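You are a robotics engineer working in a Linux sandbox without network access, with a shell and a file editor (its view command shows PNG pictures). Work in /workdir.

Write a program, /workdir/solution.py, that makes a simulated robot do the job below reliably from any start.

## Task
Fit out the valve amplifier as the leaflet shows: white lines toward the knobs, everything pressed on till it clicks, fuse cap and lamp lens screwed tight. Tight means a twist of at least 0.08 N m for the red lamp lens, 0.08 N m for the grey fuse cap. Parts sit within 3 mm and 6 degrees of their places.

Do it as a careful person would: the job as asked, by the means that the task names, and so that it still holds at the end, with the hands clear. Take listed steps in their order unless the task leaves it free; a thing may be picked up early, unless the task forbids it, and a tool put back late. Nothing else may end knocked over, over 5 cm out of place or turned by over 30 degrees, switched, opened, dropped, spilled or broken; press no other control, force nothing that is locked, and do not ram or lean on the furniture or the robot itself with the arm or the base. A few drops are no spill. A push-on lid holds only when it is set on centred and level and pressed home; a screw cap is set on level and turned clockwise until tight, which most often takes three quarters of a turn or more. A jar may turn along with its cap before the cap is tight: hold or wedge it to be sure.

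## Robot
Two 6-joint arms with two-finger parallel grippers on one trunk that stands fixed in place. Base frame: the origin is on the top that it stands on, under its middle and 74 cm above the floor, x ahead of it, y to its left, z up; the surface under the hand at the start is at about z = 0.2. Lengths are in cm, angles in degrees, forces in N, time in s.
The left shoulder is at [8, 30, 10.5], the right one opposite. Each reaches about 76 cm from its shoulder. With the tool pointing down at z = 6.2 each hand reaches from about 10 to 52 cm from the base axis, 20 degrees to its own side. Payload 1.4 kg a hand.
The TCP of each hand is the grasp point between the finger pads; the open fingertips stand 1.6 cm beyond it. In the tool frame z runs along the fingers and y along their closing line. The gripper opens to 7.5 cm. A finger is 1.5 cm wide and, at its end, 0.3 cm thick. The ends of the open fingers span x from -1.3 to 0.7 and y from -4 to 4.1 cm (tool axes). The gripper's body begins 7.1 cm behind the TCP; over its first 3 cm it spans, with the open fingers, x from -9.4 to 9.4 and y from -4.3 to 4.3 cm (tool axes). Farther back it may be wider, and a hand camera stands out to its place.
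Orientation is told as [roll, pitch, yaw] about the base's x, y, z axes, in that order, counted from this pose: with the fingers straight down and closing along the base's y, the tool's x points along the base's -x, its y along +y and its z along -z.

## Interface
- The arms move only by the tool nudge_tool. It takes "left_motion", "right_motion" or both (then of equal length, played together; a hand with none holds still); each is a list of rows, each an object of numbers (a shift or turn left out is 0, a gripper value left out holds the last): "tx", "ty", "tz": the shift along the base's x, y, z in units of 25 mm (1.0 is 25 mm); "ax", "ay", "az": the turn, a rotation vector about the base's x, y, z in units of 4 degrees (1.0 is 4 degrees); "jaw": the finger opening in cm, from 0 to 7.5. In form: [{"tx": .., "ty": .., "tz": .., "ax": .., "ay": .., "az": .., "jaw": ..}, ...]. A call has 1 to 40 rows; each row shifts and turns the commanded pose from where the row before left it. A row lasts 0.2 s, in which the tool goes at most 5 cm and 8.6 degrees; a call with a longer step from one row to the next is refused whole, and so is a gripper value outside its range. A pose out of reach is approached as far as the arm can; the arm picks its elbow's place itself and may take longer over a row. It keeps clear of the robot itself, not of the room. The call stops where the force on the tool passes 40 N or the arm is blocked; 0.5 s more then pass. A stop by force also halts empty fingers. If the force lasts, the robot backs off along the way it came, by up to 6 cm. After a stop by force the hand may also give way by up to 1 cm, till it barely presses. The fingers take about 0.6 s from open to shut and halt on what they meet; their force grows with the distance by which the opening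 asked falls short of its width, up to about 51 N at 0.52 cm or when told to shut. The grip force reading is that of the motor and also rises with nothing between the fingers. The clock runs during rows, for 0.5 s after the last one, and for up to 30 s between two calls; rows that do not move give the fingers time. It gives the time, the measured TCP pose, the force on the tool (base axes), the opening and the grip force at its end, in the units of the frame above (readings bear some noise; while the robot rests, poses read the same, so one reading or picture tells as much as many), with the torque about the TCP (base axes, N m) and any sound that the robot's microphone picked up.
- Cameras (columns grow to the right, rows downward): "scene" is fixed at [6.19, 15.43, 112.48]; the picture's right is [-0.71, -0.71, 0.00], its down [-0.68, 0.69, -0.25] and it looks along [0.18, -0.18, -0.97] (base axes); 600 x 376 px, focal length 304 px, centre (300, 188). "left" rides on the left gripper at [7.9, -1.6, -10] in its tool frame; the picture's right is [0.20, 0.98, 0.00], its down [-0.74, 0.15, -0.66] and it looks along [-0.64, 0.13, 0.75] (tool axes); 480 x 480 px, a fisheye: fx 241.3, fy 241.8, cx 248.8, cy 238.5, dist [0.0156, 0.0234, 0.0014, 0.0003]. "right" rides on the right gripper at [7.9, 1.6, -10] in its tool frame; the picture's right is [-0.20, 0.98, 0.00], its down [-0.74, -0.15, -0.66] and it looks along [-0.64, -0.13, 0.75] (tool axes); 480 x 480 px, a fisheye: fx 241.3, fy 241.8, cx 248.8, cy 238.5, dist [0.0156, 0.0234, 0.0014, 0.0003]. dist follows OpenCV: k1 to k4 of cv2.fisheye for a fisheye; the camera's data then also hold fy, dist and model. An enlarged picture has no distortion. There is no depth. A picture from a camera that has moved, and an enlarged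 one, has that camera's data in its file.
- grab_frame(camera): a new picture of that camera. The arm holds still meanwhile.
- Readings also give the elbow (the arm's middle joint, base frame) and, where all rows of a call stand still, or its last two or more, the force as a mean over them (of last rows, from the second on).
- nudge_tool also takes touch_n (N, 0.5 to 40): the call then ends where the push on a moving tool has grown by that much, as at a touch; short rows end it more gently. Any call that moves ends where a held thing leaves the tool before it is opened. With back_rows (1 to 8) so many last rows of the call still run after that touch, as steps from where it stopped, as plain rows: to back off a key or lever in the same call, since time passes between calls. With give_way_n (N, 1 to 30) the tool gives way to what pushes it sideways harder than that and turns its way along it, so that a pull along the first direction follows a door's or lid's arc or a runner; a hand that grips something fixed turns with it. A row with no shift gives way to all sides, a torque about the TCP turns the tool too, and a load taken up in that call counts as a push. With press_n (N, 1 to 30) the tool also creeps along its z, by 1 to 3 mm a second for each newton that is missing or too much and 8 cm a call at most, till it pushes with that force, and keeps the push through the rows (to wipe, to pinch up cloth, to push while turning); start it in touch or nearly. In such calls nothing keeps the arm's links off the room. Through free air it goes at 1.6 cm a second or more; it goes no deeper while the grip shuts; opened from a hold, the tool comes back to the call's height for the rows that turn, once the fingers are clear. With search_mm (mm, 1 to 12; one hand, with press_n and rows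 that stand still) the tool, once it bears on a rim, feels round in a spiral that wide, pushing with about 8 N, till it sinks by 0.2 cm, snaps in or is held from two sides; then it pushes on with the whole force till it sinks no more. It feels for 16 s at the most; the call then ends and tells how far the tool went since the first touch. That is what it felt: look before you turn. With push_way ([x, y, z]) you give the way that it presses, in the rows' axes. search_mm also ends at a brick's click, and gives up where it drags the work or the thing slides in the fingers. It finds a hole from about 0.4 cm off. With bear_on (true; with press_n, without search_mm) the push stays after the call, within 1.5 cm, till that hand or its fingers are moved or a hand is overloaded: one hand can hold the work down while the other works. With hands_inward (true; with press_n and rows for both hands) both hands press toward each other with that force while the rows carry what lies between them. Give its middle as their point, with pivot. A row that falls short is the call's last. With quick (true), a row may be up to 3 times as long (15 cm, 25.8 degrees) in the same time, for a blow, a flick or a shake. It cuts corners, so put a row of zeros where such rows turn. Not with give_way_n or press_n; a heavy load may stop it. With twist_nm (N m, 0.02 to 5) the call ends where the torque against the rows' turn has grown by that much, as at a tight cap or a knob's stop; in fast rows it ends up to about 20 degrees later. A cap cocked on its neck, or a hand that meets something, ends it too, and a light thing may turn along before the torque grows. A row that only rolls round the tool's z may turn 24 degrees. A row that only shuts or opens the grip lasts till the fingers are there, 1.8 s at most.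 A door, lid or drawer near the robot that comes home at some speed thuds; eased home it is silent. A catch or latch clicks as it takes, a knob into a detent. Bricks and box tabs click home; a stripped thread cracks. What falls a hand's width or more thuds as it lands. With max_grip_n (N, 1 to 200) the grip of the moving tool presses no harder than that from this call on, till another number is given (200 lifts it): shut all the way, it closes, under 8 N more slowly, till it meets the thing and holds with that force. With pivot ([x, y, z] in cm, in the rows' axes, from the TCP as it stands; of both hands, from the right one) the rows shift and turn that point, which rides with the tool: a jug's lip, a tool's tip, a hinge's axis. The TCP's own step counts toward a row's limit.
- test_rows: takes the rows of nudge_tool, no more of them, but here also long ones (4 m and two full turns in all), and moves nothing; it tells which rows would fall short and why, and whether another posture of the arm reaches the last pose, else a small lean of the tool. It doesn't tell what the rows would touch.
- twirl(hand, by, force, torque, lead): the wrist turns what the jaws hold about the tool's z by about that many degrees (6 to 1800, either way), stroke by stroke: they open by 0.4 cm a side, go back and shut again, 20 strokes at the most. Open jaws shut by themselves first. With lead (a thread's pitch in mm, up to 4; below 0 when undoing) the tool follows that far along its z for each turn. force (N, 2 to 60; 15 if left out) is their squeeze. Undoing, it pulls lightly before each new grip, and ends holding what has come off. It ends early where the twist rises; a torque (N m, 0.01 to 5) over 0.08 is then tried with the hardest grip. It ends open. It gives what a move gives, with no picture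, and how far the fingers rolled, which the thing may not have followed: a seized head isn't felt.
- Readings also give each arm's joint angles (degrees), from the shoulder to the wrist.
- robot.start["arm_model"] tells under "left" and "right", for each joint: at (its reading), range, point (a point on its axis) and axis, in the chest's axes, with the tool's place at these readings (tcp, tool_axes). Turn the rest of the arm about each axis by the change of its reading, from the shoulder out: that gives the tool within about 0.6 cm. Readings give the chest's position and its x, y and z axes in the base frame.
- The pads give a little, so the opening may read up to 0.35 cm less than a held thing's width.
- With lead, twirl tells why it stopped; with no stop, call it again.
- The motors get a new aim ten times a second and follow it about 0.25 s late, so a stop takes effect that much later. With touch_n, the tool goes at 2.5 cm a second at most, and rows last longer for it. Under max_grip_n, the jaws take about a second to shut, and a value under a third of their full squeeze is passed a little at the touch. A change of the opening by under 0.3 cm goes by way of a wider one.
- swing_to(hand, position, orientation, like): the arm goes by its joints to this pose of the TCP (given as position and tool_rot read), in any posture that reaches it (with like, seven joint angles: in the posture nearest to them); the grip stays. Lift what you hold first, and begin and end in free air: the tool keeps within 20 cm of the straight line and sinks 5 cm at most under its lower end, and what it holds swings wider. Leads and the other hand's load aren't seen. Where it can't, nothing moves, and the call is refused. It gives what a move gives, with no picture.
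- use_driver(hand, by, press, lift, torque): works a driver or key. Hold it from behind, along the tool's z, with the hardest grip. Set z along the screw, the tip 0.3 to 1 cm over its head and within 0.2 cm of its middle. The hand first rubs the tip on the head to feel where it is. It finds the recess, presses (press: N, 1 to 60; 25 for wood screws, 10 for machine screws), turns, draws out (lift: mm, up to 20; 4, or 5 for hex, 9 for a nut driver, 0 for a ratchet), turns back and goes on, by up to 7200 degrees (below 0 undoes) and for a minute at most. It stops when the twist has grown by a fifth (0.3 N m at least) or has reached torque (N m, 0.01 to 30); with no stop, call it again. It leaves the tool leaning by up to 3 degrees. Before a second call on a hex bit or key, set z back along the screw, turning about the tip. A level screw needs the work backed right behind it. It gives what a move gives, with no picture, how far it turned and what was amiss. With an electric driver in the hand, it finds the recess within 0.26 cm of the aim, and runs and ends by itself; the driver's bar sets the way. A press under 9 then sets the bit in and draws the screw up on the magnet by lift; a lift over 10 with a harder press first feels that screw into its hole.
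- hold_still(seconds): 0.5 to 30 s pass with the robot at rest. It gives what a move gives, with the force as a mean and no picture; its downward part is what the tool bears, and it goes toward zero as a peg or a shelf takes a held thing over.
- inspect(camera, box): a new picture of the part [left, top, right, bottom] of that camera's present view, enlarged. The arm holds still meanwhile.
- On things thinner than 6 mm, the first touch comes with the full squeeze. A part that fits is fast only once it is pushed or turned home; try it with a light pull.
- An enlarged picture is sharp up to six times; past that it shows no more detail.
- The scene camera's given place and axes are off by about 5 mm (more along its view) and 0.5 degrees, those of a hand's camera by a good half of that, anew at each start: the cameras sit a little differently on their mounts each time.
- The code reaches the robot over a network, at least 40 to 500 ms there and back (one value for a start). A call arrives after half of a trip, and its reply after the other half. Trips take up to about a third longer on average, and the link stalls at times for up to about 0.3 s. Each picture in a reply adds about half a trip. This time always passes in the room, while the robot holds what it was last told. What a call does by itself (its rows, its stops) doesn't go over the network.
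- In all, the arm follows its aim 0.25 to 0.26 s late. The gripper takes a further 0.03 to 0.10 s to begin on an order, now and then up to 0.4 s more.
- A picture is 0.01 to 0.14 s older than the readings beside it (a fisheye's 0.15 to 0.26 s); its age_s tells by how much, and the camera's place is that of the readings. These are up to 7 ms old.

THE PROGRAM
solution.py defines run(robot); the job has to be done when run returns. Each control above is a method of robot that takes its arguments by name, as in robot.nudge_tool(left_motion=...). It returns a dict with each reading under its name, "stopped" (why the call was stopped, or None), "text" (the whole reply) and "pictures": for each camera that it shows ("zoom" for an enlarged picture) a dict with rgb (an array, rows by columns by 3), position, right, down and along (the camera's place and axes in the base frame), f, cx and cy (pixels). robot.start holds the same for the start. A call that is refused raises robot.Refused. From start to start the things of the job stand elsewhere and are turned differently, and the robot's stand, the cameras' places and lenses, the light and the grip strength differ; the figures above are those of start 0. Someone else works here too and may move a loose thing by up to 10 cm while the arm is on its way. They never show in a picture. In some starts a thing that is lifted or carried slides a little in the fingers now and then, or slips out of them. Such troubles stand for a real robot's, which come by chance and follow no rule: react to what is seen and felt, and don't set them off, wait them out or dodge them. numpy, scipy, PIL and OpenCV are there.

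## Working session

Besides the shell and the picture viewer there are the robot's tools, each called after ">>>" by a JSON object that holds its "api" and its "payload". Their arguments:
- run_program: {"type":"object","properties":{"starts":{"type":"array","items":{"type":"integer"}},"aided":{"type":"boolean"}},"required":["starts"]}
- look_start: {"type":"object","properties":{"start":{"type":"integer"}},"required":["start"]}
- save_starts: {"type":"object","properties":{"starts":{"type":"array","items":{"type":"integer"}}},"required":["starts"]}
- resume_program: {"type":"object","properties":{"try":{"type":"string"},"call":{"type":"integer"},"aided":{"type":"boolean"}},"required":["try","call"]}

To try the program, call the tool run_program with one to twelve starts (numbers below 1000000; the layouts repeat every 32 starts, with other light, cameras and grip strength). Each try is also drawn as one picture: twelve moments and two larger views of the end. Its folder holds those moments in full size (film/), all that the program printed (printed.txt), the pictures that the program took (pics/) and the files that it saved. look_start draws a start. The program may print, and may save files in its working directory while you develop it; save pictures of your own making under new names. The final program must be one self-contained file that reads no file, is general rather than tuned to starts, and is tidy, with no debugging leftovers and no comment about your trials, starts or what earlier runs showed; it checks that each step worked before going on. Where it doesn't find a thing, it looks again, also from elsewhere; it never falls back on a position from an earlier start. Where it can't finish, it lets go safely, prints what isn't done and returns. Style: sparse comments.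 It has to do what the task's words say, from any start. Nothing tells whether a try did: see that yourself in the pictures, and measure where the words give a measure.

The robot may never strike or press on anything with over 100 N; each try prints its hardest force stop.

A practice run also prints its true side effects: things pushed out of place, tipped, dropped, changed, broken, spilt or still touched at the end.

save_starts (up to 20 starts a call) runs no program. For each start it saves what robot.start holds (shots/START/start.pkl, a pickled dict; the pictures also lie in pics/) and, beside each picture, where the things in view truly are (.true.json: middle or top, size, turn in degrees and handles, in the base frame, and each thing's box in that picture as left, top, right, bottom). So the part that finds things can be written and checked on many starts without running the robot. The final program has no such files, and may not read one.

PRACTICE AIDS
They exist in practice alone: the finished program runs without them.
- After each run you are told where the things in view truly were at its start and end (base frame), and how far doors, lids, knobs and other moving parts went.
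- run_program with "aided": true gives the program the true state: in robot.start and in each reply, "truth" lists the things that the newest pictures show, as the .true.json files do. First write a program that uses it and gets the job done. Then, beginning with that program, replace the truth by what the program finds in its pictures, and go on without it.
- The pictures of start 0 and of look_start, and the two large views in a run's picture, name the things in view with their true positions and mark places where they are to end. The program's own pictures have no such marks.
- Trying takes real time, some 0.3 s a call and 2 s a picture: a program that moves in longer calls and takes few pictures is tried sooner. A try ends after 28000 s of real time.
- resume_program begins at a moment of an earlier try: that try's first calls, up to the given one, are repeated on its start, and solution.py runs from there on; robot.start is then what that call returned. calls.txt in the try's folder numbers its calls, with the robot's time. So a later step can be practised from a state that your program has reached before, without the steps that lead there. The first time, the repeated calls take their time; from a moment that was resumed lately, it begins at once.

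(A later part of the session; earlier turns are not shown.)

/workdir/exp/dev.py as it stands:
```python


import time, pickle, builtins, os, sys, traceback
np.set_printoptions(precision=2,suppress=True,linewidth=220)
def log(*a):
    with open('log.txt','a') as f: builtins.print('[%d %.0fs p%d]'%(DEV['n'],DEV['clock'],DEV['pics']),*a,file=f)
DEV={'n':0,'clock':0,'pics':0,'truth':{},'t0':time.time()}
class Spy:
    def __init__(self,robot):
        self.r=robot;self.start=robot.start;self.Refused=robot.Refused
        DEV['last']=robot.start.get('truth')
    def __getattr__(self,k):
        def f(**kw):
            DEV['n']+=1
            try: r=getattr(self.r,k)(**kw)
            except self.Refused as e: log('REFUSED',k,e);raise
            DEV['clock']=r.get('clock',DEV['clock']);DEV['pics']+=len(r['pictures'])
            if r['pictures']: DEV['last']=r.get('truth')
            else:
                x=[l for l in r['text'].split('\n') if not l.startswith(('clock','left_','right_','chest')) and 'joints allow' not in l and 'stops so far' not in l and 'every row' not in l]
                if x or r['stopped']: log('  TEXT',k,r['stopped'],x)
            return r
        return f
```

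>>> {"api": "run_program", "payload": {"starts": [66,68,82,38,31,64,85], "aided": true}}

```text
start 66: the program ran to its end; ended at 179 s after 120 calls; force stops 0; side effects: none; picture: runs/030_start66/film.png
truly, at the start (base frame, cm): white cartridge fuse middle [25.4, 20.5, 1.8], turned 90.0 degrees; blue can capacitor middle [21.6, 37.4, 1.9], turned -2.0 degrees; blue can capacitor middle [4.5, 16.5, 4.5], turned -34.0 degrees; small red valve middle [60.5, 27.0, 3.9], turned 157.0 degrees; small red valve middle [10.9, -4.4, 3.9], turned 120.0 degrees; screening can middle [13.2, -17.8, 4.3], turned 21.0 degrees; screening can middle [40.0, -23.4, 4.4], turned 80.0 degrees; big brown valve middle [34.4, 33.1, 2.0], turned 87.0 degrees; big brown valve middle [49.7, 32.6, 2.0], turned -73.0 degrees; tall black valve middle [44.6, 20.5, 5.6], turned -106.0 degrees; grey fuse cap middle [19.3, -11.5, 1.2], turned -54.0 degrees; red lamp lens middle [34.1, -22.6, 1.1], turned -179.0 degrees; big cream knob middle [41.9, -35.1, 1.2], turned -172.0 degrees; small black knob middle [51.3, -35.0, 1.1], turned -7.0 degrees; small black knob middle [49.3, -14.9, 1.2], turned 3.0 degrees; white disc clamp middle [32.0, 42.0, 1.0], turned 90.0 degrees
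truly, at the end (base frame, cm): white cartridge fuse middle [25.4, 20.5, 1.8], turned 90.0 degrees; blue can capacitor middle [21.6, 37.4, 1.9], turned -2.0 degrees; blue can capacitor middle [4.5, 16.5, 4.5], turned -34.0 degrees; small red valve middle [60.5, 27.0, 3.9], turned 157.0 degrees; small red valve middle [10.9, -4.4, 3.9], turned 120.0 degrees; screening can middle [13.2, -17.8, 4.3], turned 21.0 degrees; screening can middle [18.1, 2.8, 4.3], turned 90.0 degrees; big brown valve middle [34.4, 33.1, 2.0], turned 87.0 degrees; big brown valve middle [49.7, 32.6, 2.0], turned -73.0 degrees; tall black valve middle [44.6, 20.5, 5.6], turned -106.0 degrees; grey fuse cap middle [19.3, -11.5, 1.2], turned -54.0 degrees; red lamp lens middle [34.1, -22.6, 1.1], turned -179.0 degrees; big cream knob middle [41.9, -35.1, 1.2], turned -172.0 degrees; small black knob middle [51.3, -35.0, 1.1], turned -7.0 degrees; small black knob middle [50.1, -26.7, 1.2], turned 11.0 degrees; green plug middle [10.7, -56.7, 0.8], turned 90.0 degrees

start 68: the program ran to its end; ended at 174 s after 122 calls; force stops 0; side effects: none; picture: runs/030_start68/film.png
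truly, at the start (base frame, cm): blue can capacitor middle [12.4, 10.8, 4.5], turned -63.0 degrees; blue can capacitor middle [12.7, 21.2, 4.5], turned -131.0 degrees; small red valve middle [17.8, 15.1, 3.9], turned -90.0 degrees; small red valve middle [16.9, -0.4, 3.9], turned -11.0 degrees; screening can middle [41.2, -53.0, 4.3], turned 178.0 degrees; screening can middle [20.5, -42.3, 4.4], turned 85.0 degrees; big brown valve middle [33.4, 22.9, 2.0], turned -87.0 degrees; big brown valve middle [38.2, 10.5, 6.4], turned -99.0 degrees; tall black valve middle [55.0, 21.0, 1.6], turned -70.0 degrees; grey fuse cap middle [16.1, -11.0, 1.2], turned 98.0 degrees; red lamp lens middle [46.9, -52.3, 1.0], turned 71.0 degrees; big cream knob middle [29.9, -34.0, 1.2], turned 164.0 degrees; small black knob middle [41.6, -33.9, 1.2], turned 5.0 degrees; small black knob middle [49.4, -28.3, 1.2], turned -63.0 degrees; clamp bridge middle [39.0, 34.5, 0.6], turned -93.0 degrees; front bezel middle [46.0, 34.5, 1.6], turned -88.0 degrees
truly, at the end (base frame, cm): white cartridge fuse middle [25.4, 10.5, 1.8], turned 90.0 degrees; blue can capacitor middle [12.4, 10.8, 4.5], turned -63.0 degrees; blue can capacitor middle [12.7, 21.2, 4.5], turned -131.0 degrees; small red valve middle [17.8, 15.1, 3.9], turned -90.0 degrees; small red valve middle [16.9, -0.4, 3.9], turned -11.0 degrees; screening can middle [18.0, 4.7, 4.3], turned -80.0 degrees; screening can middle [20.5, -42.3, 4.4], turned 85.0 degrees; big brown valve middle [33.4, 22.9, 2.0], turned -87.0 degrees; big brown valve middle [38.2, 10.5, 6.4], turned -99.0 degrees; tall black valve middle [55.0, 21.0, 1.6], turned -70.0 degrees; grey fuse cap middle [16.1, -11.0, 1.2], turned 98.0 degrees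; red lamp lens middle [46.9, -52.3, 1.0], turned 71.0 degrees; big cream knob middle [29.9, -34.0, 1.2], turned 164.0 degrees; small black knob middle [41.6, -33.9, 1.2], turned 5.0 degrees; small black knob middle [50.5, -36.5, 1.2], turned -50.0 degrees; blue plug middle [10.7, -59.7, 0.8], turned 90.0 degrees

start 82: the program ran to its end; ended at 214 s after 155 calls; force stops 0; side effects: none; picture: runs/030_start82/film.png
truly, at the start (base frame, cm): white cartridge fuse middle [25.4, 20.5, 1.8], turned 90.0 degrees; blue can capacitor middle [11.9, 13.1, 4.5], turned -140.0 degrees; blue can capacitor middle [31.2, 34.9, 1.9], turned -164.0 degrees; small red valve middle [18.5, 0.1, 3.9], turned -23.0 degrees; small red valve middle [11.4, 19.6, 3.9], turned -174.0 degrees; screening can middle [28.6, -25.7, 4.4], turned 128.0 degrees; screening can middle [46.8, -29.0, 4.4], turned 42.0 degrees; big brown valve middle [55.2, 25.9, 2.0], turned 119.0 degrees; big brown valve middle [40.5, 34.9, 2.1], turned 98.0 degrees; tall black valve middle [53.2, 32.3, 1.6], turned -11.0 degrees; grey fuse cap middle [31.5, -42.5, 1.3], turned -38.0 degrees; big cream knob middle [50.0, -36.4, 1.2], turned -135.0 degrees; small black knob middle [37.3, -22.4, 1.2], turned 93.0 degrees; small black knob middle [40.3, -27.2, 1.2], turned 131.0 degrees; clamp bridge middle [39.0, 44.5, 0.6], turned -93.0 degrees; white disc clamp middle [32.0, 43.3, 1.0], turned 88.0 degrees
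truly, at the end (base frame, cm): white cartridge fuse middle [25.4, 20.5, 1.8], turned 90.0 degrees; blue can capacitor middle [11.9, 13.1, 4.5], turned -140.0 degrees; blue can capacitor middle [31.2, 34.9, 1.9], turned -164.0 degrees; small red valve middle [18.5, 0.1, 3.9], turned -23.0 degrees; small red valve middle [11.4, 19.6, 3.9], turned -174.0 degrees; screening can middle [17.5, -9.3, 4.3], turned -180.0 degrees; screening can middle [46.8, -29.0, 4.4], turned 42.0 degrees; big brown valve middle [55.2, 25.9, 2.0], turned 119.0 degrees; big brown valve middle [40.5, 34.9, 2.1], turned 98.0 degrees; tall black valve middle [53.2, 32.3, 1.6], turned -11.0 degrees; grey fuse cap middle [31.5, -42.5, 1.3], turned -38.0 degrees; red lamp lens middle [50.2, -26.7, 1.1], turned -93.0 degrees; big cream knob middle [50.0, -36.4, 1.2], turned -135.0 degrees; small black knob middle [37.3, -22.4, 1.2], turned 93.0 degrees; small black knob middle [40.3, -27.2, 1.2], turned 131.0 degrees; grey gear middle [25.0, 51.2, 0.9], turned 90.0 degrees

start 38: the program ran to its end; ended at 177 s after 117 calls; force stops 0; side effects: none; picture: runs/030_start38/film.png
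truly, at the start (base frame, cm): blue can capacitor middle [16.6, -13.6, 4.5], turned -25.0 degrees; blue can capacitor middle [5.6, -11.7, 4.5], turned -108.0 degrees; small red valve middle [30.9, 12.5, 3.9], turned 59.0 degrees; small red valve middle [12.8, 0.1, 3.9], turned -5.0 degrees; screening can middle [29.5, -63.3, 4.4], turned 117.0 degrees; screening can middle [57.2, -60.1, 4.3], turned 11.0 degrees; big brown valve middle [44.6, 6.9, 6.4], turned -78.0 degrees; big brown valve middle [54.2, 9.2, 2.0], turned -45.0 degrees; tall black valve middle [44.1, 12.9, 1.6], turned 89.0 degrees; grey fuse cap middle [48.7, -50.2, 1.3], turned 13.0 degrees; red lamp lens middle [13.0, -54.5, 1.0], turned -13.0 degrees; big cream knob middle [36.1, -52.3, 1.2], turned 72.0 degrees; small black knob middle [13.1, -23.9, 1.0], turned 84.0 degrees; small black knob middle [14.3, -35.2, 1.0], turned -118.0 degrees; clamp bridge middle [39.0, 24.5, 0.6], turned -93.0 degrees; black test lead middle [20.1, -64.5, 0.4]
truly, at the end (base frame, cm): white cartridge fuse middle [25.4, 0.5, 1.8], turned 90.0 degrees; blue can capacitor middle [16.6, -13.6, 4.5], turned -25.0 degrees; blue can capacitor middle [5.6, -11.7, 4.5], turned -108.0 degrees; small red valve middle [30.9, 12.5, 3.9], turned 59.0 degrees; small red valve middle [12.8, 0.1, 3.9], turned -5.0 degrees; screening can middle [20.9, -56.2, 4.4], turned 109.0 degrees; screening can middle [57.2, -60.1, 4.3], turned 11.0 degrees; big brown valve middle [44.6, 6.9, 6.4], turned -78.0 degrees; big brown valve middle [54.2, 9.2, 2.0], turned -45.0 degrees; tall black valve middle [44.1, 12.9, 1.6], turned 89.0 degrees; grey fuse cap middle [48.7, -50.2, 1.3], turned 13.0 degrees; red lamp lens middle [13.0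, -54.5, 1.0], turned -13.0 degrees; big cream knob middle [36.1, -52.3, 1.2], turned 72.0 degrees; small black knob middle [14.3, -35.2, 1.0], turned -118.0 degrees; black plug middle [10.7, -62.7, 0.8], turned 90.0 degrees; black plug middle [10.7, -66.3, 0.8], turned 90.0 degrees

start 31: the program ran to its end; ended at 94 s after 56 calls; force stops 0; side effects: none; picture: runs/030_start31/film.png
truly, at the start (base frame, cm): blue can capacitor middle [19.4, 11.0, 4.5], turned -43.0 degrees; blue can capacitor middle [17.6, -4.4, 4.5], turned -98.0 degrees; small red valve middle [6.8, 21.0, 5.0], turned -84.0 degrees; small red valve middle [55.0, 18.8, 1.5], turned 91.0 degrees; screening can middle [45.3, -36.1, 4.4], turned -63.0 degrees; screening can middle [35.4, -42.4, 4.4], turned 47.0 degrees; big brown valve middle [34.8, 24.8, 2.1], turned 80.0 degrees; big brown valve middle [38.2, 10.5, 6.4], turned -99.0 degrees; tall black valve middle [4.4, 11.8, 1.6], turned -70.0 degrees; grey fuse cap middle [14.5, -24.9, 1.2], turned -42.0 degrees; red lamp lens middle [45.7, -51.0, 1.0], turned 57.0 degrees; big cream knob middle [42.9, -44.0, 1.2], turned -78.0 degrees; small black knob middle [29.4, -40.1, 1.2], turned -132.0 degrees; small black knob middle [29.3, -33.0, 1.2], turned 107.0 degrees; clamp bridge middle [39.0, 34.5, 0.6], turned -93.0 degrees; front bezel middle [46.0, 34.5, 1.6], turned -88.0 degrees
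truly, at the end (base frame, cm): white cartridge fuse middle [25.4, 10.5, 1.8], turned 90.0 degrees; blue can capacitor middle [19.4, 11.0, 4.5], turned -43.0 degrees; blue can capacitor middle [17.6, -4.4, 4.5], turned -98.0 degrees; small red valve middle [7.2, 20.6, 5.0], turned -84.0 degrees; small red valve middle [55.0, 18.8, 1.5], turned 91.0 degrees; screening can middle [45.3, -36.1, 4.4], turned -63.0 degrees; screening can middle [35.4, -42.4, 4.4], turned 47.0 degrees; big brown valve middle [34.8, 24.8, 2.1], turned 80.0 degrees; big brown valve middle [38.2, 10.5, 6.4], turned -99.0 degrees; tall black valve middle [4.4, 11.8, 1.6], turned -70.0 degrees; grey fuse cap middle [14.5, -24.9, 1.2], turned -42.0 degrees; red lamp lens middle [45.7, -51.0, 1.0], turned 57.0 degrees; big cream knob middle [42.9, -44.0, 1.2], turned -78.0 degrees; small black knob middle [29.4, -40.1, 1.2], turned -132.0 degrees; small black knob middle [29.3, -33.0, 1.2], turned 107.0 degrees; green plug middle [10.7, -66.7, 0.8], turned 90.0 degrees

start 64: the program ran to its end; ended at 107 s after 57 calls; force stops 0; side effects: none; picture: runs/030_start64/film.png
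truly, at the start (base frame, cm): blue can capacitor middle [38.2, 21.9, 5.0], turned -84.0 degrees; blue can capacitor middle [51.7, 32.7, 4.5], turned 86.0 degrees; small red valve middle [6.1, 15.2, 3.9], turned -58.0 degrees; small red valve middle [51.8, 17.1, 3.9], turned 12.0 degrees; screening can middle [30.7, -36.5, 4.4], turned -101.0 degrees; screening can middle [33.2, -43.3, 4.4], turned 143.0 degrees; big brown valve middle [39.1, 29.9, 2.1], turned 94.0 degrees; big brown valve middle [55.9, 23.9, 2.0], turned 92.0 degrees; tall black valve middle [44.6, 15.5, 5.6], turned -106.0 degrees; grey fuse cap middle [47.2, -32.2, 1.3], turned -137.0 degrees; red lamp lens middle [19.3, -16.1, 1.0], turned -24.0 degrees; big cream knob middle [40.5, -40.6, 1.2], turned 43.0 degrees; small black knob middle [23.6, -28.0, 1.2], turned -17.0 degrees; small black knob middle [41.6, -31.0, 1.2], turned 4.0 degrees; clamp bridge middle [39.0, 39.5, 0.6], turned -93.0 degrees; white disc clamp middle [32.0, 37.0, 1.0], turned 90.0 degrees
truly, at the end (base frame, cm): white cartridge fuse middle [25.4, 15.5, 1.8], turned 90.0 degrees; blue can capacitor middle [38.2, 21.9, 5.0], turned -84.0 degrees; blue can capacitor middle [51.7, 32.7, 4.5], turned 86.0 degrees; small red valve middle [6.1, 15.2, 3.9], turned -58.0 degrees; small red valve middle [51.8, 17.1, 3.9], turned 12.0 degrees; screening can middle [30.7, -36.5, 4.4], turned -101.0 degrees; screening can middle [33.2, -43.3, 4.4], turned 143.0 degrees; big brown valve middle [39.1, 29.9, 2.1], turned 94.0 degrees; big brown valve middle [55.9, 23.9, 2.0], turned 92.0 degrees; tall black valve middle [44.6, 15.5, 5.6], turned -106.0 degrees; grey fuse cap middle [47.2, -32.2, 1.3], turned -137.0 degrees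; red lamp lens middle [19.3, -16.1, 1.0], turned -24.0 degrees; big cream knob middle [40.5, -40.6, 1.2], turned 43.0 degrees; small black knob middle [23.6, -28.0, 1.2], turned -17.0 degrees; small black knob middle [41.6, -31.0, 1.2], turned 4.0 degrees; green plug middle [10.7, -61.7, 0.8], turned 90.0 degrees

start 85: the program ran to its end; ended at 75 s after 56 calls; force stops 0; side effects: none; picture: runs/030_start85/film.png
truly, at the start (base frame, cm): white cartridge fuse middle [25.4, 15.5, 1.8], turned 90.0 degrees; blue can capacitor middle [17.9, 26.5, 4.5], turned -140.0 degrees; blue can capacitor middle [62.3, 28.2, 4.5], turned 90.0 degrees; small red valve middle [15.2, 11.5, 1.5], turned -93.0 degrees; small red valve middle [7.0, 9.1, 1.5], turned -11.0 degrees; screening can middle [15.0, -23.5, 4.3], turned -78.0 degrees; screening can middle [33.6, -31.0, 4.4], turned -155.0 degrees; big brown valve middle [44.6, 21.9, 6.4], turned -78.0 degrees; big brown valve middle [52.6, 19.4, 2.3], turned 120.0 degrees; tall black valve middle [15.3, 3.6, 1.6], turned 14.0 degrees; grey fuse cap middle [20.2, -15.7, 1.3], turned -118.0 degrees; red lamp lens middle [25.6, -32.2, 1.1], turned 62.0 degrees; big cream knob middle [43.6, -35.0, 1.2], turned -31.0 degrees; small black knob middle [22.0, -37.8, 1.2], turned -103.0 degrees; small black knob middle [26.3, -26.7, 1.2], turned 94.0 degrees; clamp bridge middle [39.0, 39.5, 0.6], turned -93.0 degrees
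truly, at the end (base frame, cm): white cartridge fuse middle [25.4, 15.5, 1.8], turned 90.0 degrees; blue can capacitor middle [17.9, 26.5, 4.5], turned -140.0 degrees; blue can capacitor middle [62.3, 28.2, 4.5], turned 90.0 degrees; small red valve middle [15.2, 11.5, 1.5], turned -93.0 degrees; small red valve middle [7.0, 9.1, 1.5], turned -11.0 degrees; screening can middle [15.0, -23.5, 4.3], turned -78.0 degrees; screening can middle [33.6, -31.0, 4.4], turned -155.0 degrees; big brown valve middle [44.6, 21.9, 6.4], turned -78.0 degrees; big brown valve middle [52.6, 19.4, 2.3], turned 120.0 degrees; tall black valve middle [15.3, 3.6, 1.6], turned 14.0 degrees; grey fuse cap middle [20.2, -15.7, 1.3], turned -118.0 degrees; red lamp lens middle [25.6, -32.2, 1.1], turned 62.0 degrees; big cream knob middle [43.6, -35.0, 1.2], turned -31.0 degrees; small black knob middle [22.0, -37.8, 1.2], turned -103.0 degrees; small black knob middle [26.3, -26.7, 1.2], turned 94.0 degrees; blue plug middle [10.7, -58.3, 0.8], turned 90.0 degrees
```

```bash
cd /workdir; ls; ls runs | tail -12; wc -l src/*.py exp/*.py; for s in 64 85 31 38; do echo "== $s"; tail -25 runs/030_start$s/log.txt | cut -c1-220; done
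```

```text
exp
mk.sh
pics
runs
shots
solution.py
src
start0
tools
028_start81
028_start82
028_start85
029_start3
029_start8
030_start31
030_start38
030_start64
030_start66
030_start68
030_start82
030_start85
   310 src/arm.py
    86 src/bench.py
    79 src/berths.py
    93 src/cam.py
   170 src/find.py
   450 src/job.py
   119 src/kin.py
    92 src/parts.py
   216 src/plan.py
   132 src/room.py
    68 src/route.py
   114 src/scout.py
   155 src/shape.py
   199 src/station.py
    33 exp/base.py
    23 exp/dev.py
     8 exp/dev2.py
    29 exp/e1.py
    19 exp/e2.py
    30 exp/e3.py
    21 exp/e4.py
    35 exp/e5.py
    69 exp/e6.py
   128 exp/e7.py
   107 exp/e8.py
    40 exp/r10.py
    40 exp/r11.py
    56 exp/r12.py
    17 exp/r13.py
    23 exp/r14.py
    19 exp/r15.py
    34 exp/r16.py
    47 exp/r17.py
    14 exp/r6.py
    14 exp/r7.py
    43 exp/r8.py
    15 exp/r9.py
     7 exp/shapes0.py
   128 exp/trace.py
  3282 total
== 64
[6 13s p2] parks ['[135 33 46 79 0 0]', '[-75 -15 80 65 0 0]'] True
[30 52s p10] cal right 8
[55 97s p18] cal left 8
[57 107s p18] CRASH TypeError('The numpy boolean negative, the `-` operator, is not supported, use the `~` operator or the logical_not function instead.') run:2486 <lambda>:2486
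== 85
[6 10s p2] parks ['[75 -15 80 65 0 0]', '[-75 -15 80 65 0 0]'] True
[30 37s p10] cal right 8
[55 68s p18] cal left 8
[56 75s p18] CRASH TypeError('The numpy boolean negative, the `-` operator, is not supported, use the `~` operator or the logical_not function instead.') run:2486 <lambda>:2486
== 31
[6 11s p2] parks ['[75 -15 80 65 0 0]', '[-95 -15 80 65 0 0]'] True
[30 45s p10] cal right 8
[55 90s p18] cal left 8
== 38
[62 86s p21]     study 1 [.63 .39 -.01][.1 .1 -.0] proof 0.37 (75/21) sh [.02 .01 -.01]  ERR[.6 .4 -.1] tilt0/0
[62 86s p21]  pick can[-4.9 -40.4 4.3] right turn-10 tilt-10 h6.4 jaw+2.4 cost 8.7
[66 94s p22]     pick 1 [-.01 -.02 .00][-.3 .1 .0] proof 0.45 (78/35) sh [.10 .02 .24]  ERR[.6 .4 -.1] tilt0/0
[70 100s p22]   grip 3.82 True
[73 102s p23]     measure 1 [.06 -.07 .02][-.6 -.4 .0] 0.68 sh [.01 .00 .02]  ERR[.7 .3 .2] tilt1/1
[77 114s p23]   TEXT nudge_tool None ["right hand out of reach, approached as far as the arm can: row 1 (row 1: the arm would meet the robot's body; short by 0.9 cm and 0.0 degrees)"]
[78 115s p23]   TEXT nudge_tool None ["right hand out of reach, approached as far as the arm can: row 1 (row 1: the arm would meet the robot's body; short by 1.0 cm and 2.0 degrees)"]
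[78 115s p23]  SNAG the right arm was stopped @ persist:2221 <lambda>:2481 rake:2170 slide:2182 home_in:860 pulse:842
[79 116s p23]  RAKE k[-20.7 -12.7 1.0]
[79 116s p23]   seat None turn-10 tilt-10 h6.4
[84 123s p24]     measure 1 [.01 -.02 .02][-.1 -.2 -.0] 0.72 sh [-.01 -.01 .02]  ERR[.6 -.1 .1] tilt1/2
[89 131s p24]  put down can[-13.3 -33.7 4.5]
[89 131s p24]  study k[-20.7 -12.7 1.0]
[94 139s p26]     study 1 [.04 .04 -.01][-.4 .2 .0] proof 0.40 (81/59) sh [.02 .02 -.11]  ERR[.0 .0 .1] tilt0/0
[94 139s p26]  study can[-13.3 -33.7 4.5]
[95 139s p27]     study 1 [-.11 .25 -.05][2.3 -2.7 .0] proof 0.32 (73/16) sh [-.01 .00 -.03]  ERR[.6 .1 -.1] tilt4/4
[95 139s p27]  pick can[-13.6 -33.7 4.3] right turn-10 tilt-10 h6.4 jaw+2.4 cost 7.8
[98 147s p28]     pick 1 [-.03 .00 .00][.0 .4 .0] proof 0.36 (69/35) sh [-.13 -.18 .24]  ERR[.6 .1 -.1] tilt3/4
[102 152s p28]   grip 3.79 True
[105 155s p29]     measure 1 [.06 -.02 -.01][-.3 -.5 -.0] 0.71 sh [.01 .01 -.01]  ERR[.5 -.1 .2] tilt3/4
[106 155s p29]   TEXT test_rows None ["right hand would fall short: row 21 (row 21: the arm would meet the robot's body; short by 0.5 cm and 1.0 degrees; no clear posture reaches the last pose from here; it does with the
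[106 155s p29]  SNAG the right arm would come too near the robot's body @ persist:2221 <lambda>:2481 rake:2170 slide:2178 reach:1500 go:1352 travel:807 vet:756
[107 156s p29]   seat None turn-10 tilt-10 h6.3
[110 164s p30]     measure 1 [-.01 -.01 -.01][-.1 -.0 .0] 0.72 sh [-.01 .00 -.01]  ERR[.6 -.0 .1] tilt2/2
[115 172s p30]  put down can[-13.1 -33.6 4.5]
```

```bash
cd /workdir; cat exp/r17.py; cat exp/trace.py; cat mk.sh
```

```text
def truthful(job,n):
    sys.path[:0]=['/workdir/tools'];import lay
    here=os.getcwd();os.chdir('/workdir');L=lay.load(n);os.chdir(here);job.unknown=[]
    for t in L:
        if t['name'] in NAMES and 'cartr' not in t['name']:
            k=NAMES[t['name']];tilt=t.get('tilt') or 0;R=spin(2,t['yaw']-90)@spin(1,tilt if tilt>30 else 0)
            next(p for p in job.parts if p.kind is k and p.T is None).T=pose(R,np.array(t['centre'])-[35,YC[n],0]-R[:,2]*k.length/2)
    job.parts[9].T=FUSE_HOLE
def begin(robot):
    DEV['start']=int(os.getcwd().split('start')[-1].split('_')[0]);trace();job=Job(Spy2(robot))
    job.stand_clear();log('parks',[F(a.parked,0) for a in job.arms],job.find_chassis())
    for arm in job.arms[::-1]: job.calibrate(arm);job.park(arm)
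    truthful(job,DEV['start']%32)
    if any(p.T is None for p in job.parts): job.search(fallen=False)
    return job
def run(robot):
    job=begin(robot);n=DEV['start']%32
    try:
        if n in (2,4,18,6,31):
            def peek(r,c,arm,T,pt,*a):
                if sys._getframe(2).f_code.co_name in('slide','g') and sys._getframe(3).f_code.co_name in('slide','rake'):
                    DEV['k']=DEV.get('k',0)+1
                    if DEV['k']%2==0:
                        f=job.hold.T[:3,3];arm.look(f,6);log('      truth',terr(CAN,job.hold.T),*[(t['name'][-4:],F(t['centre']-np.array([35,YC[n],0]),1),t.get('tilt')) for t in DEV['last'] if np.linalg.norm(t['centre']-np.array([35,YC[n],0])-f)<8 and t['name'] in NAMES and 'can' not in t['name']])
                    log('    trail',F(apply(T,pt),1),D6(difference(T@pose(p=pt),arm.tool@pose(p=pt))),F(arm.aim-arm.q,1))
            hook(Arm,'home_in',None,lambda r,c,arm,T,pt,*a:sys._getframe(2).f_code.co_name=='slide' and peek2(arm,T,pt))
            def peek2(arm,T,pt):
                DEV['k']=DEV.get('k',0)+1;f=job.hold.T[:3,3];s=[]
                if DEV['k']%2==0: arm.look(f,6);s=[terr(CAN,job.hold.T)]+['%s%s t%s'%(t['name'][-4:],F(t['centre']-np.array([35,YC[n],0]),1),t.get('tilt')) for t in DEV['last'] if np.linalg.norm(t['centre']-np.array([35,YC[n],0])-f)<8 and t['name'] in NAMES and 'can' not in t['name']]
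                log('    trail',F(apply(T,pt),1),F(apply(arm.tool,pt)-apply(T,pt)),*s)
            for part in job.parts: DEV['snags']=0;job.persist(lambda: job.rake(part), lambda: not job.cramped(part))
            job.persist(job.set_aside, lambda: not job.hold)
        else:
            hook(Arm,'feel_about',None,lambda r,c,arm:DEV['press'].append('felt:%.2f'%sys._getframe(2).f_locals['height']()))
            for kind in (CAPACITOR,SMALL,BIG,TALL):
                part=min((p for p in job.parts if p.kind is kind and p.T is not None),key=lambda p:-p.upright)
                for rep in range(2):
                    def step():
                        if not job.hold:
                            job.aim_for(part,berth_of(kind));part.seats={h:c for h,c in part.seats.items() if h in RACK and np.linalg.norm((h.place-part.middle)[:2])>2};job.fetch(part)
                        if job.hold: job.insert()
                    old=part.berth;DEV['snags']=2
                    try: job.persist(step,lambda:part.berth and part.berth is not old)
                    except Stuck as e: log('FAILED',e);job.set_aside()
    except Exception: log('CRASH',repr(sys.exc_info()[1]),*['%s:%d'%(f.name,f.lineno) for f in traceback.extract_tb(sys.exc_info()[2]) if f.name!='g'])
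    job.finish()

YC={0: -7.5, 1: -12.5, 2: -2.5, 3: -12.5, 4: -12.5, 5: 2.5, 6: -22.5, 7: -2.5, 8: -2.5, 9: -22.5, 10: 2.5, 11: -7.5, 12: -2.5, 13: -22.5, 14: -12.5, 15: -22.5, 16: -2.5, 17: -7.5, 18: -2.5, 19: -22.5, 20: -2.5, 21: -7.5, 22: -32.5, 23:0, 24: 2.5, 25: -2.5, 26: -12.5, 27: -22.5, 28: -7.5, 29: -2.5, 30: -12.5, 31: -12.5}
SN=dict(zip([k.name for k in (CAPACITOR,SMALL,TALL,BIG,CAN,CAP,LENS,BIG_KNOB,KNOB,FUSE)],'C r T B can cap lens K k f'.split()))
def F(v,d=2): return '['+' '.join(('%.*f'%(d,x)).replace('0.','.',int(abs(x)<.995)) for x in np.ravel(v))+']'
def D6(d): return F(d[:3])+F(d[3:],1)
def terr(k,T):
    c=apply(T,(0,0,k.length/2));L=[t for t in DEV.get('last') or [] if t['name'] in NAMES and NAMES[t['name']].name==k.name]
    if not L: return ''
    o=np.array([35,YC[DEV['start']%32],0]);t=min(L,key=lambda t:np.linalg.norm(t['centre']-o-c))
    s=' ERR'+F(c-(t['centre']-o),1)+' tilt%d/%d'%(round(math.degrees(math.acos(min(1,T[2,2])))),t.get('tilt') or 0)
    if k.line and T[2,2]>.9: s+=' yaw%.0f'%wrap(math.degrees(math.atan2(T[1,0],T[0,0]))-t['yaw']+90)
    return s
def where(k,T): return SN[k.name]+('?' if T is None else F(apply(T,(0,0,k.length/2)),1)+('' if T[2,2]>.9 else 'L%d'%math.degrees(math.atan2(T[1,2],T[0,2]))))
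def gtxt(G): return 'turn%.0f tilt%.0f h%.1f'%(wrap(math.degrees(math.atan2(-G[0,1],G[1,1]))-180),math.degrees(math.atan2(-G[2,0],-G[2,2])),apply(G,PAD)[2])
def keep(tag,views,*a):
    if DEV.get('keep',True):
        with open('views.pkl','ab') as f: pickle.dump((DEV['n'],tag,[pack(v) for v in views],a,DEV.get('last')),f)
def hook(owner,name,before=None,after=None):
    f=owner[name] if isinstance(owner,dict) else getattr(owner,name)
    def g(*a,**kw):
        c=before(*a,**kw) if before else None
        r=f(*a,**kw)
        if after: after(r,c,*a,**kw)
        return r
    owner.__setitem__(name,g) if isinstance(owner,dict) else setattr(owner,name,g)
KINDS=(CAPACITOR,SMALL,TALL,BIG,CAN,CAP,LENS,BIG_KNOB,KNOB,FUSE)
def _align(r,c,shape,views,T,known,reaches,spacing=.2):
    who=sys._getframe(2).f_code.co_name
    if who=='examine': return
    if who=='scrutinise': DEV['share']=r[1];return
    k=next((k for k in KINDS if k.shape is shape),None)
    if who in('aimed_views','register'): log('    reg',F(r[0][:3,3]-T[:3,3]),'%.2f'%r[1],'way',F(unit(views[0].eye-T[:3,3]),1));keep('reg',views,T,r);return
    log('   ',who,len(views),D6(difference(T,r[0])),'%.2f'%r[1],'sh',*[F(s) for s in r[2]],terr(k,r[0]));keep(who,views,k.name,T,r)
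def _like(r,c,k,T,views,shifts):
    who=sys._getframe(2).f_code.co_name
    DEV['like']=r
def _scr(r,c,k,T,views,*a):
    who=sys._getframe(2).f_code.co_name
    log('   ',who,len(views),where(k,T) if who=='verify' else D6(difference(T,r[1])),'proof %.2f (%d/%d)'%(r[0],100*DEV['share'],100*DEV['like']),'sh',*[F(s) for s in r[2]],terr(k,r[1]));keep(who,views,k.name,T,r)
def _exam(r,c,k,T,views):
    DEV.setdefault('scores',{})[r[1].tobytes()]=r[0]
def _ident0(self,views,cells,fallen):
    keep('identify',views,cells,fallen,self.arms[0].stand,list(DEV['truth'].values()),[(p.kind.name,p.T) for p in self.parts]);return [p for p in self.parts if p.T is None]
def _ident(r,c,self,*a):
    last=DEV.get('last');DEV['last']=list(DEV['truth'].values());o=[]
    for p in c:
        e='' if p.T is None else terr(p.kind,p.T)
        o.append(where(p.kind,p.T)+('' if p.T is None else '%.2f'%DEV['scores'].get(p.T.tobytes(),0))+(e if e and max(abs(float(x)) for x in e[5:e.index(']')].split())>.6 else ''))
    DEV['last']=last;log('  FOUND',*o)
def _insert(r,c,self):
    berth=c.berth
    if not berth: return
    if not berth.kind: return log('  RACKED',where(c.kind,c.T))
    if not c.kind.line and DEV.get('last'): self.overlook(c.middle,5)
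    log('  IN',SN[c.kind.name],c.fitted)
    for t in DEV.get('last') or []:
        if t['name'] in NAMES and NAMES[t['name']].name==berth.kind.name:
            d=np.array(t['centre'])-[35,YC[DEV['start']%32],0]-apply(berth.T,(0,0,berth.kind.length/2))
            if np.linalg.norm(d)<2.5: log('  SEATED',SN[berth.kind.name],F(d,1),'yaw',wrap(t['yaw']+90) if berth.kind.line else '','tilt',t.get('tilt'),'fitted',c.fitted)
def trace():
    G=globals()
    hook(G,'align',after=_align);hook(G,'likeness',after=_like);hook(G,'examine',after=_exam);hook(G,'scrutinise',after=_scr)
    hook(Scout,'identify',_ident0,_ident)
    hook(Station,'survey',lambda s,*a:DEV['truth'].clear(),lambda r,c,s,cells,v:log('  survey',len(cells),len(r)))
    hook(Station,'calibrate',None,lambda r,c,s,arm:log('cal',arm.hand,len(arm.sights)))
    hook(Scout,'study',lambda s,p:log(' study',where(p.kind,p.T)))
    hook(Part,'find_line',None,lambda r,c,p,v,T:p.kind.line and log('    line',r[1],'%.1f'%wrap(rotvec((inv(T)@r[0])[:3,:3])[2]),'unseen',p.unseen.sum(),terr(p.kind,r[0]).split(' ')[-1]))
    hook(Planner,"plan",None,lambda r,c,s,p:DEV.__setitem__('plan','%.1f%s'%(r[0][0],' RELAY' if r[1] else '')))
    hook(Job,'pick',lambda s,p,arm,G,jaw:log(' pick',where(p.kind,p.T),arm.hand,gtxt(G),'jaw+%.1f'%(jaw-2*p.kind.radius),'cost',DEV['plan']))
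    hook(Job,'grip',None,lambda r,c,s,arm,*a:log('  grip',arm.gap,bool(r)))
    hook(Job,'put_down',lambda s,r:s.hold.part,lambda r,c,*a:log(' put down',where(c.kind,c.T)))
    hook(Job,'plan_seat',None,lambda r,c,s:log('  seat',r[0] and (r[0].name+F(r[0].place[:2],0)+'%.0f'%difference(r[0].T,r[1])[5]),gtxt(inv(s.hold.held))))
    hook(Job,'press',lambda s,*a:DEV.__setitem__('press',[]),lambda r,c,*a:log('  press',r,*DEV['press']))
    def _push(r,c,arm,T,point,force=None):
        fr=sys._getframe(2).f_locals
        if 'height' in fr: DEV['press'].append('%s:%.2f'%('dip' if force is None else '%d'%-force[2],fr['height']()))
    hook(Arm,'push',None,_push);hook(Arm,'dip',None,_push)
    hook(Arm,'home_in',lambda *a:DEV['n'],lambda r,c,arm,T,pt,*a:r>1.9 and log('    home %d %.1f'%(DEV['n']-c,r),D6(difference(T@pose(p=pt),arm.tool@pose(p=pt))),F(arm.q,0)))
    hook(Arm,'sweep',None,lambda r,c,arm,q,f,**kw:kw and log('    stroke',r,5*int(np.abs(q-arm.q).sum(1).argmin()),'of',5*len(q)-5,kw['twist_nm'],arm.gap,'Mz',arm.reply[arm.hand+'_moment'][2]))
    hook(Job,'insert',lambda s:s.hold.part,_insert)
    def _rec(s,e):
        log(' SNAG',e,'@',*['%s:%d'%(f.name,f.lineno) for f in traceback.extract_tb(e.__traceback__) if f.name!='g'])
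        DEV['snags']=DEV.get('snags',0)+1
        if DEV['snags']>MAXSNAG or os.path.exists('/tmp/stop'): raise Stuck('dev cap')
    hook(Job,'recover',_rec)
    hook(Job,'rake',lambda s,p:log(' RAKE',where(p.kind,p.T)))
    hook(Arm,'home_in',None,lambda r,c,arm,T,pt,*a:sys._getframe(2).f_code.co_name=='slide' and log('    trail',F(apply(T,pt),1),D6(difference(T@pose(p=pt),arm.tool@pose(p=pt))),arm.gap))
class Spy2(Spy):
    def __getattr__(self,k):
        f=Spy.__getattr__(self,k)
        def g(**kw):
            r=f(**kw)
            for t in (r.get('truth') or []) if r['pictures'] else []: DEV['truth'][(t['name'],)+tuple(np.round(np.array(t['centre'])))]=t
            return r
        return g
def snapshot(job,k):
    A=[{a:b for a,b in arm.__dict__.items() if a not in('robot','reply')} for arm in job.arms]
    P=[(p.T,p.fitted,p.berth and LEAFLET.index(p.berth),p.unseen) for p in job.parts]
    pickle.dump((k,DEV['n'],A,P,pack(job.scene)),open('state%02d.pkl'%k,'wb'))
def restore(job,path):
    k,DEV['n'],A,P,sc=pickle.load(open(path,'rb'));job.scene=unpack(sc);job.unknown=[]
    for arm,d in zip(job.arms,A): arm.__dict__.update(d)
    for p,(T,f,b,u) in zip(job.parts,P): p.T,p.fitted,p.berth,p.unseen=T,f,None if b is None else LEAFLET[b],u
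    job.body=body_solids(job.arms[0].stand);job.fixed=chassis_solids()+bench_solids()+job.body;return k
def run(robot):
    DEV['start']=int(os.getcwd().split('start')[-1].split('_')[0]);trace();spy=Spy2(robot)
    if RESUME: spy.start=dict(robot.start,pictures=pickle.load(open('/workdir/shots/0/start.pkl','rb'))['pictures'])
    job=Job(spy);first=0;skip=set()
    for a in job.arms: a.lens=unpack(pack(a.lens))
    try:
        if RESUME: first=restore(job,RESUME)
        else: job.prepare()
        for k,berth in enumerate(LEAFLET):
            if k<first or k not in STEPS or k in skip: continue
            log('STEP',k,SN[berth.kind.name],'cpu%.0f real%.0f'%(time.process_time(),time.time()-DEV['t0']))
            lens=[a.lens for a in job.arms]
            for a in job.arms: del a.lens
            if not job.hold: snapshot(job,k)
            for a,l in zip(job.arms,lens): a.lens=l
            DEV['snags']=0
            try: job.persist(lambda: job.fit(berth), lambda: job.done(berth))
            except (Snag,Stuck) as e:
                log('FAILED',k,e);job.withdraw();job.set_aside()
                if berth.kind is SMALL: skip.add(k+2)
            if os.path.exists('/tmp/stop') or time.time()-DEV['t0']>MAXREAL: break
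    except Exception: log('CRASH',repr(sys.exc_info()[1]),*['%s:%d'%(f.name,f.lineno) for f in traceback.extract_tb(sys.exc_info()[2]) if f.name!='g'])
    job.finish();log('END',[SN[b.kind.name] for b in LEAFLET if not any(p.fitted and p.berth is b for p in job.parts)],'cpu%.0f real%.0f'%(time.process_time(),time.time()-DEV['t0']))
RESUME=None;STEPS=range(15);MAXSNAG=4;MAXREAL=4200
cd /workdir; cat src/kin.py src/cam.py src/bench.py src/room.py src/shape.py src/arm.py src/route.py src/parts.py src/berths.py src/find.py src/station.py src/plan.py src/scout.py src/job.py > /tmp/core.py
cat /tmp/core.py exp/shapes0.py exp/dev.py exp/dev2.py > /tmp/lib1.py
cat /tmp/lib1.py $1 > solution.py; python3 -c "import ast;ast.parse(open('solution.py').read())"
```

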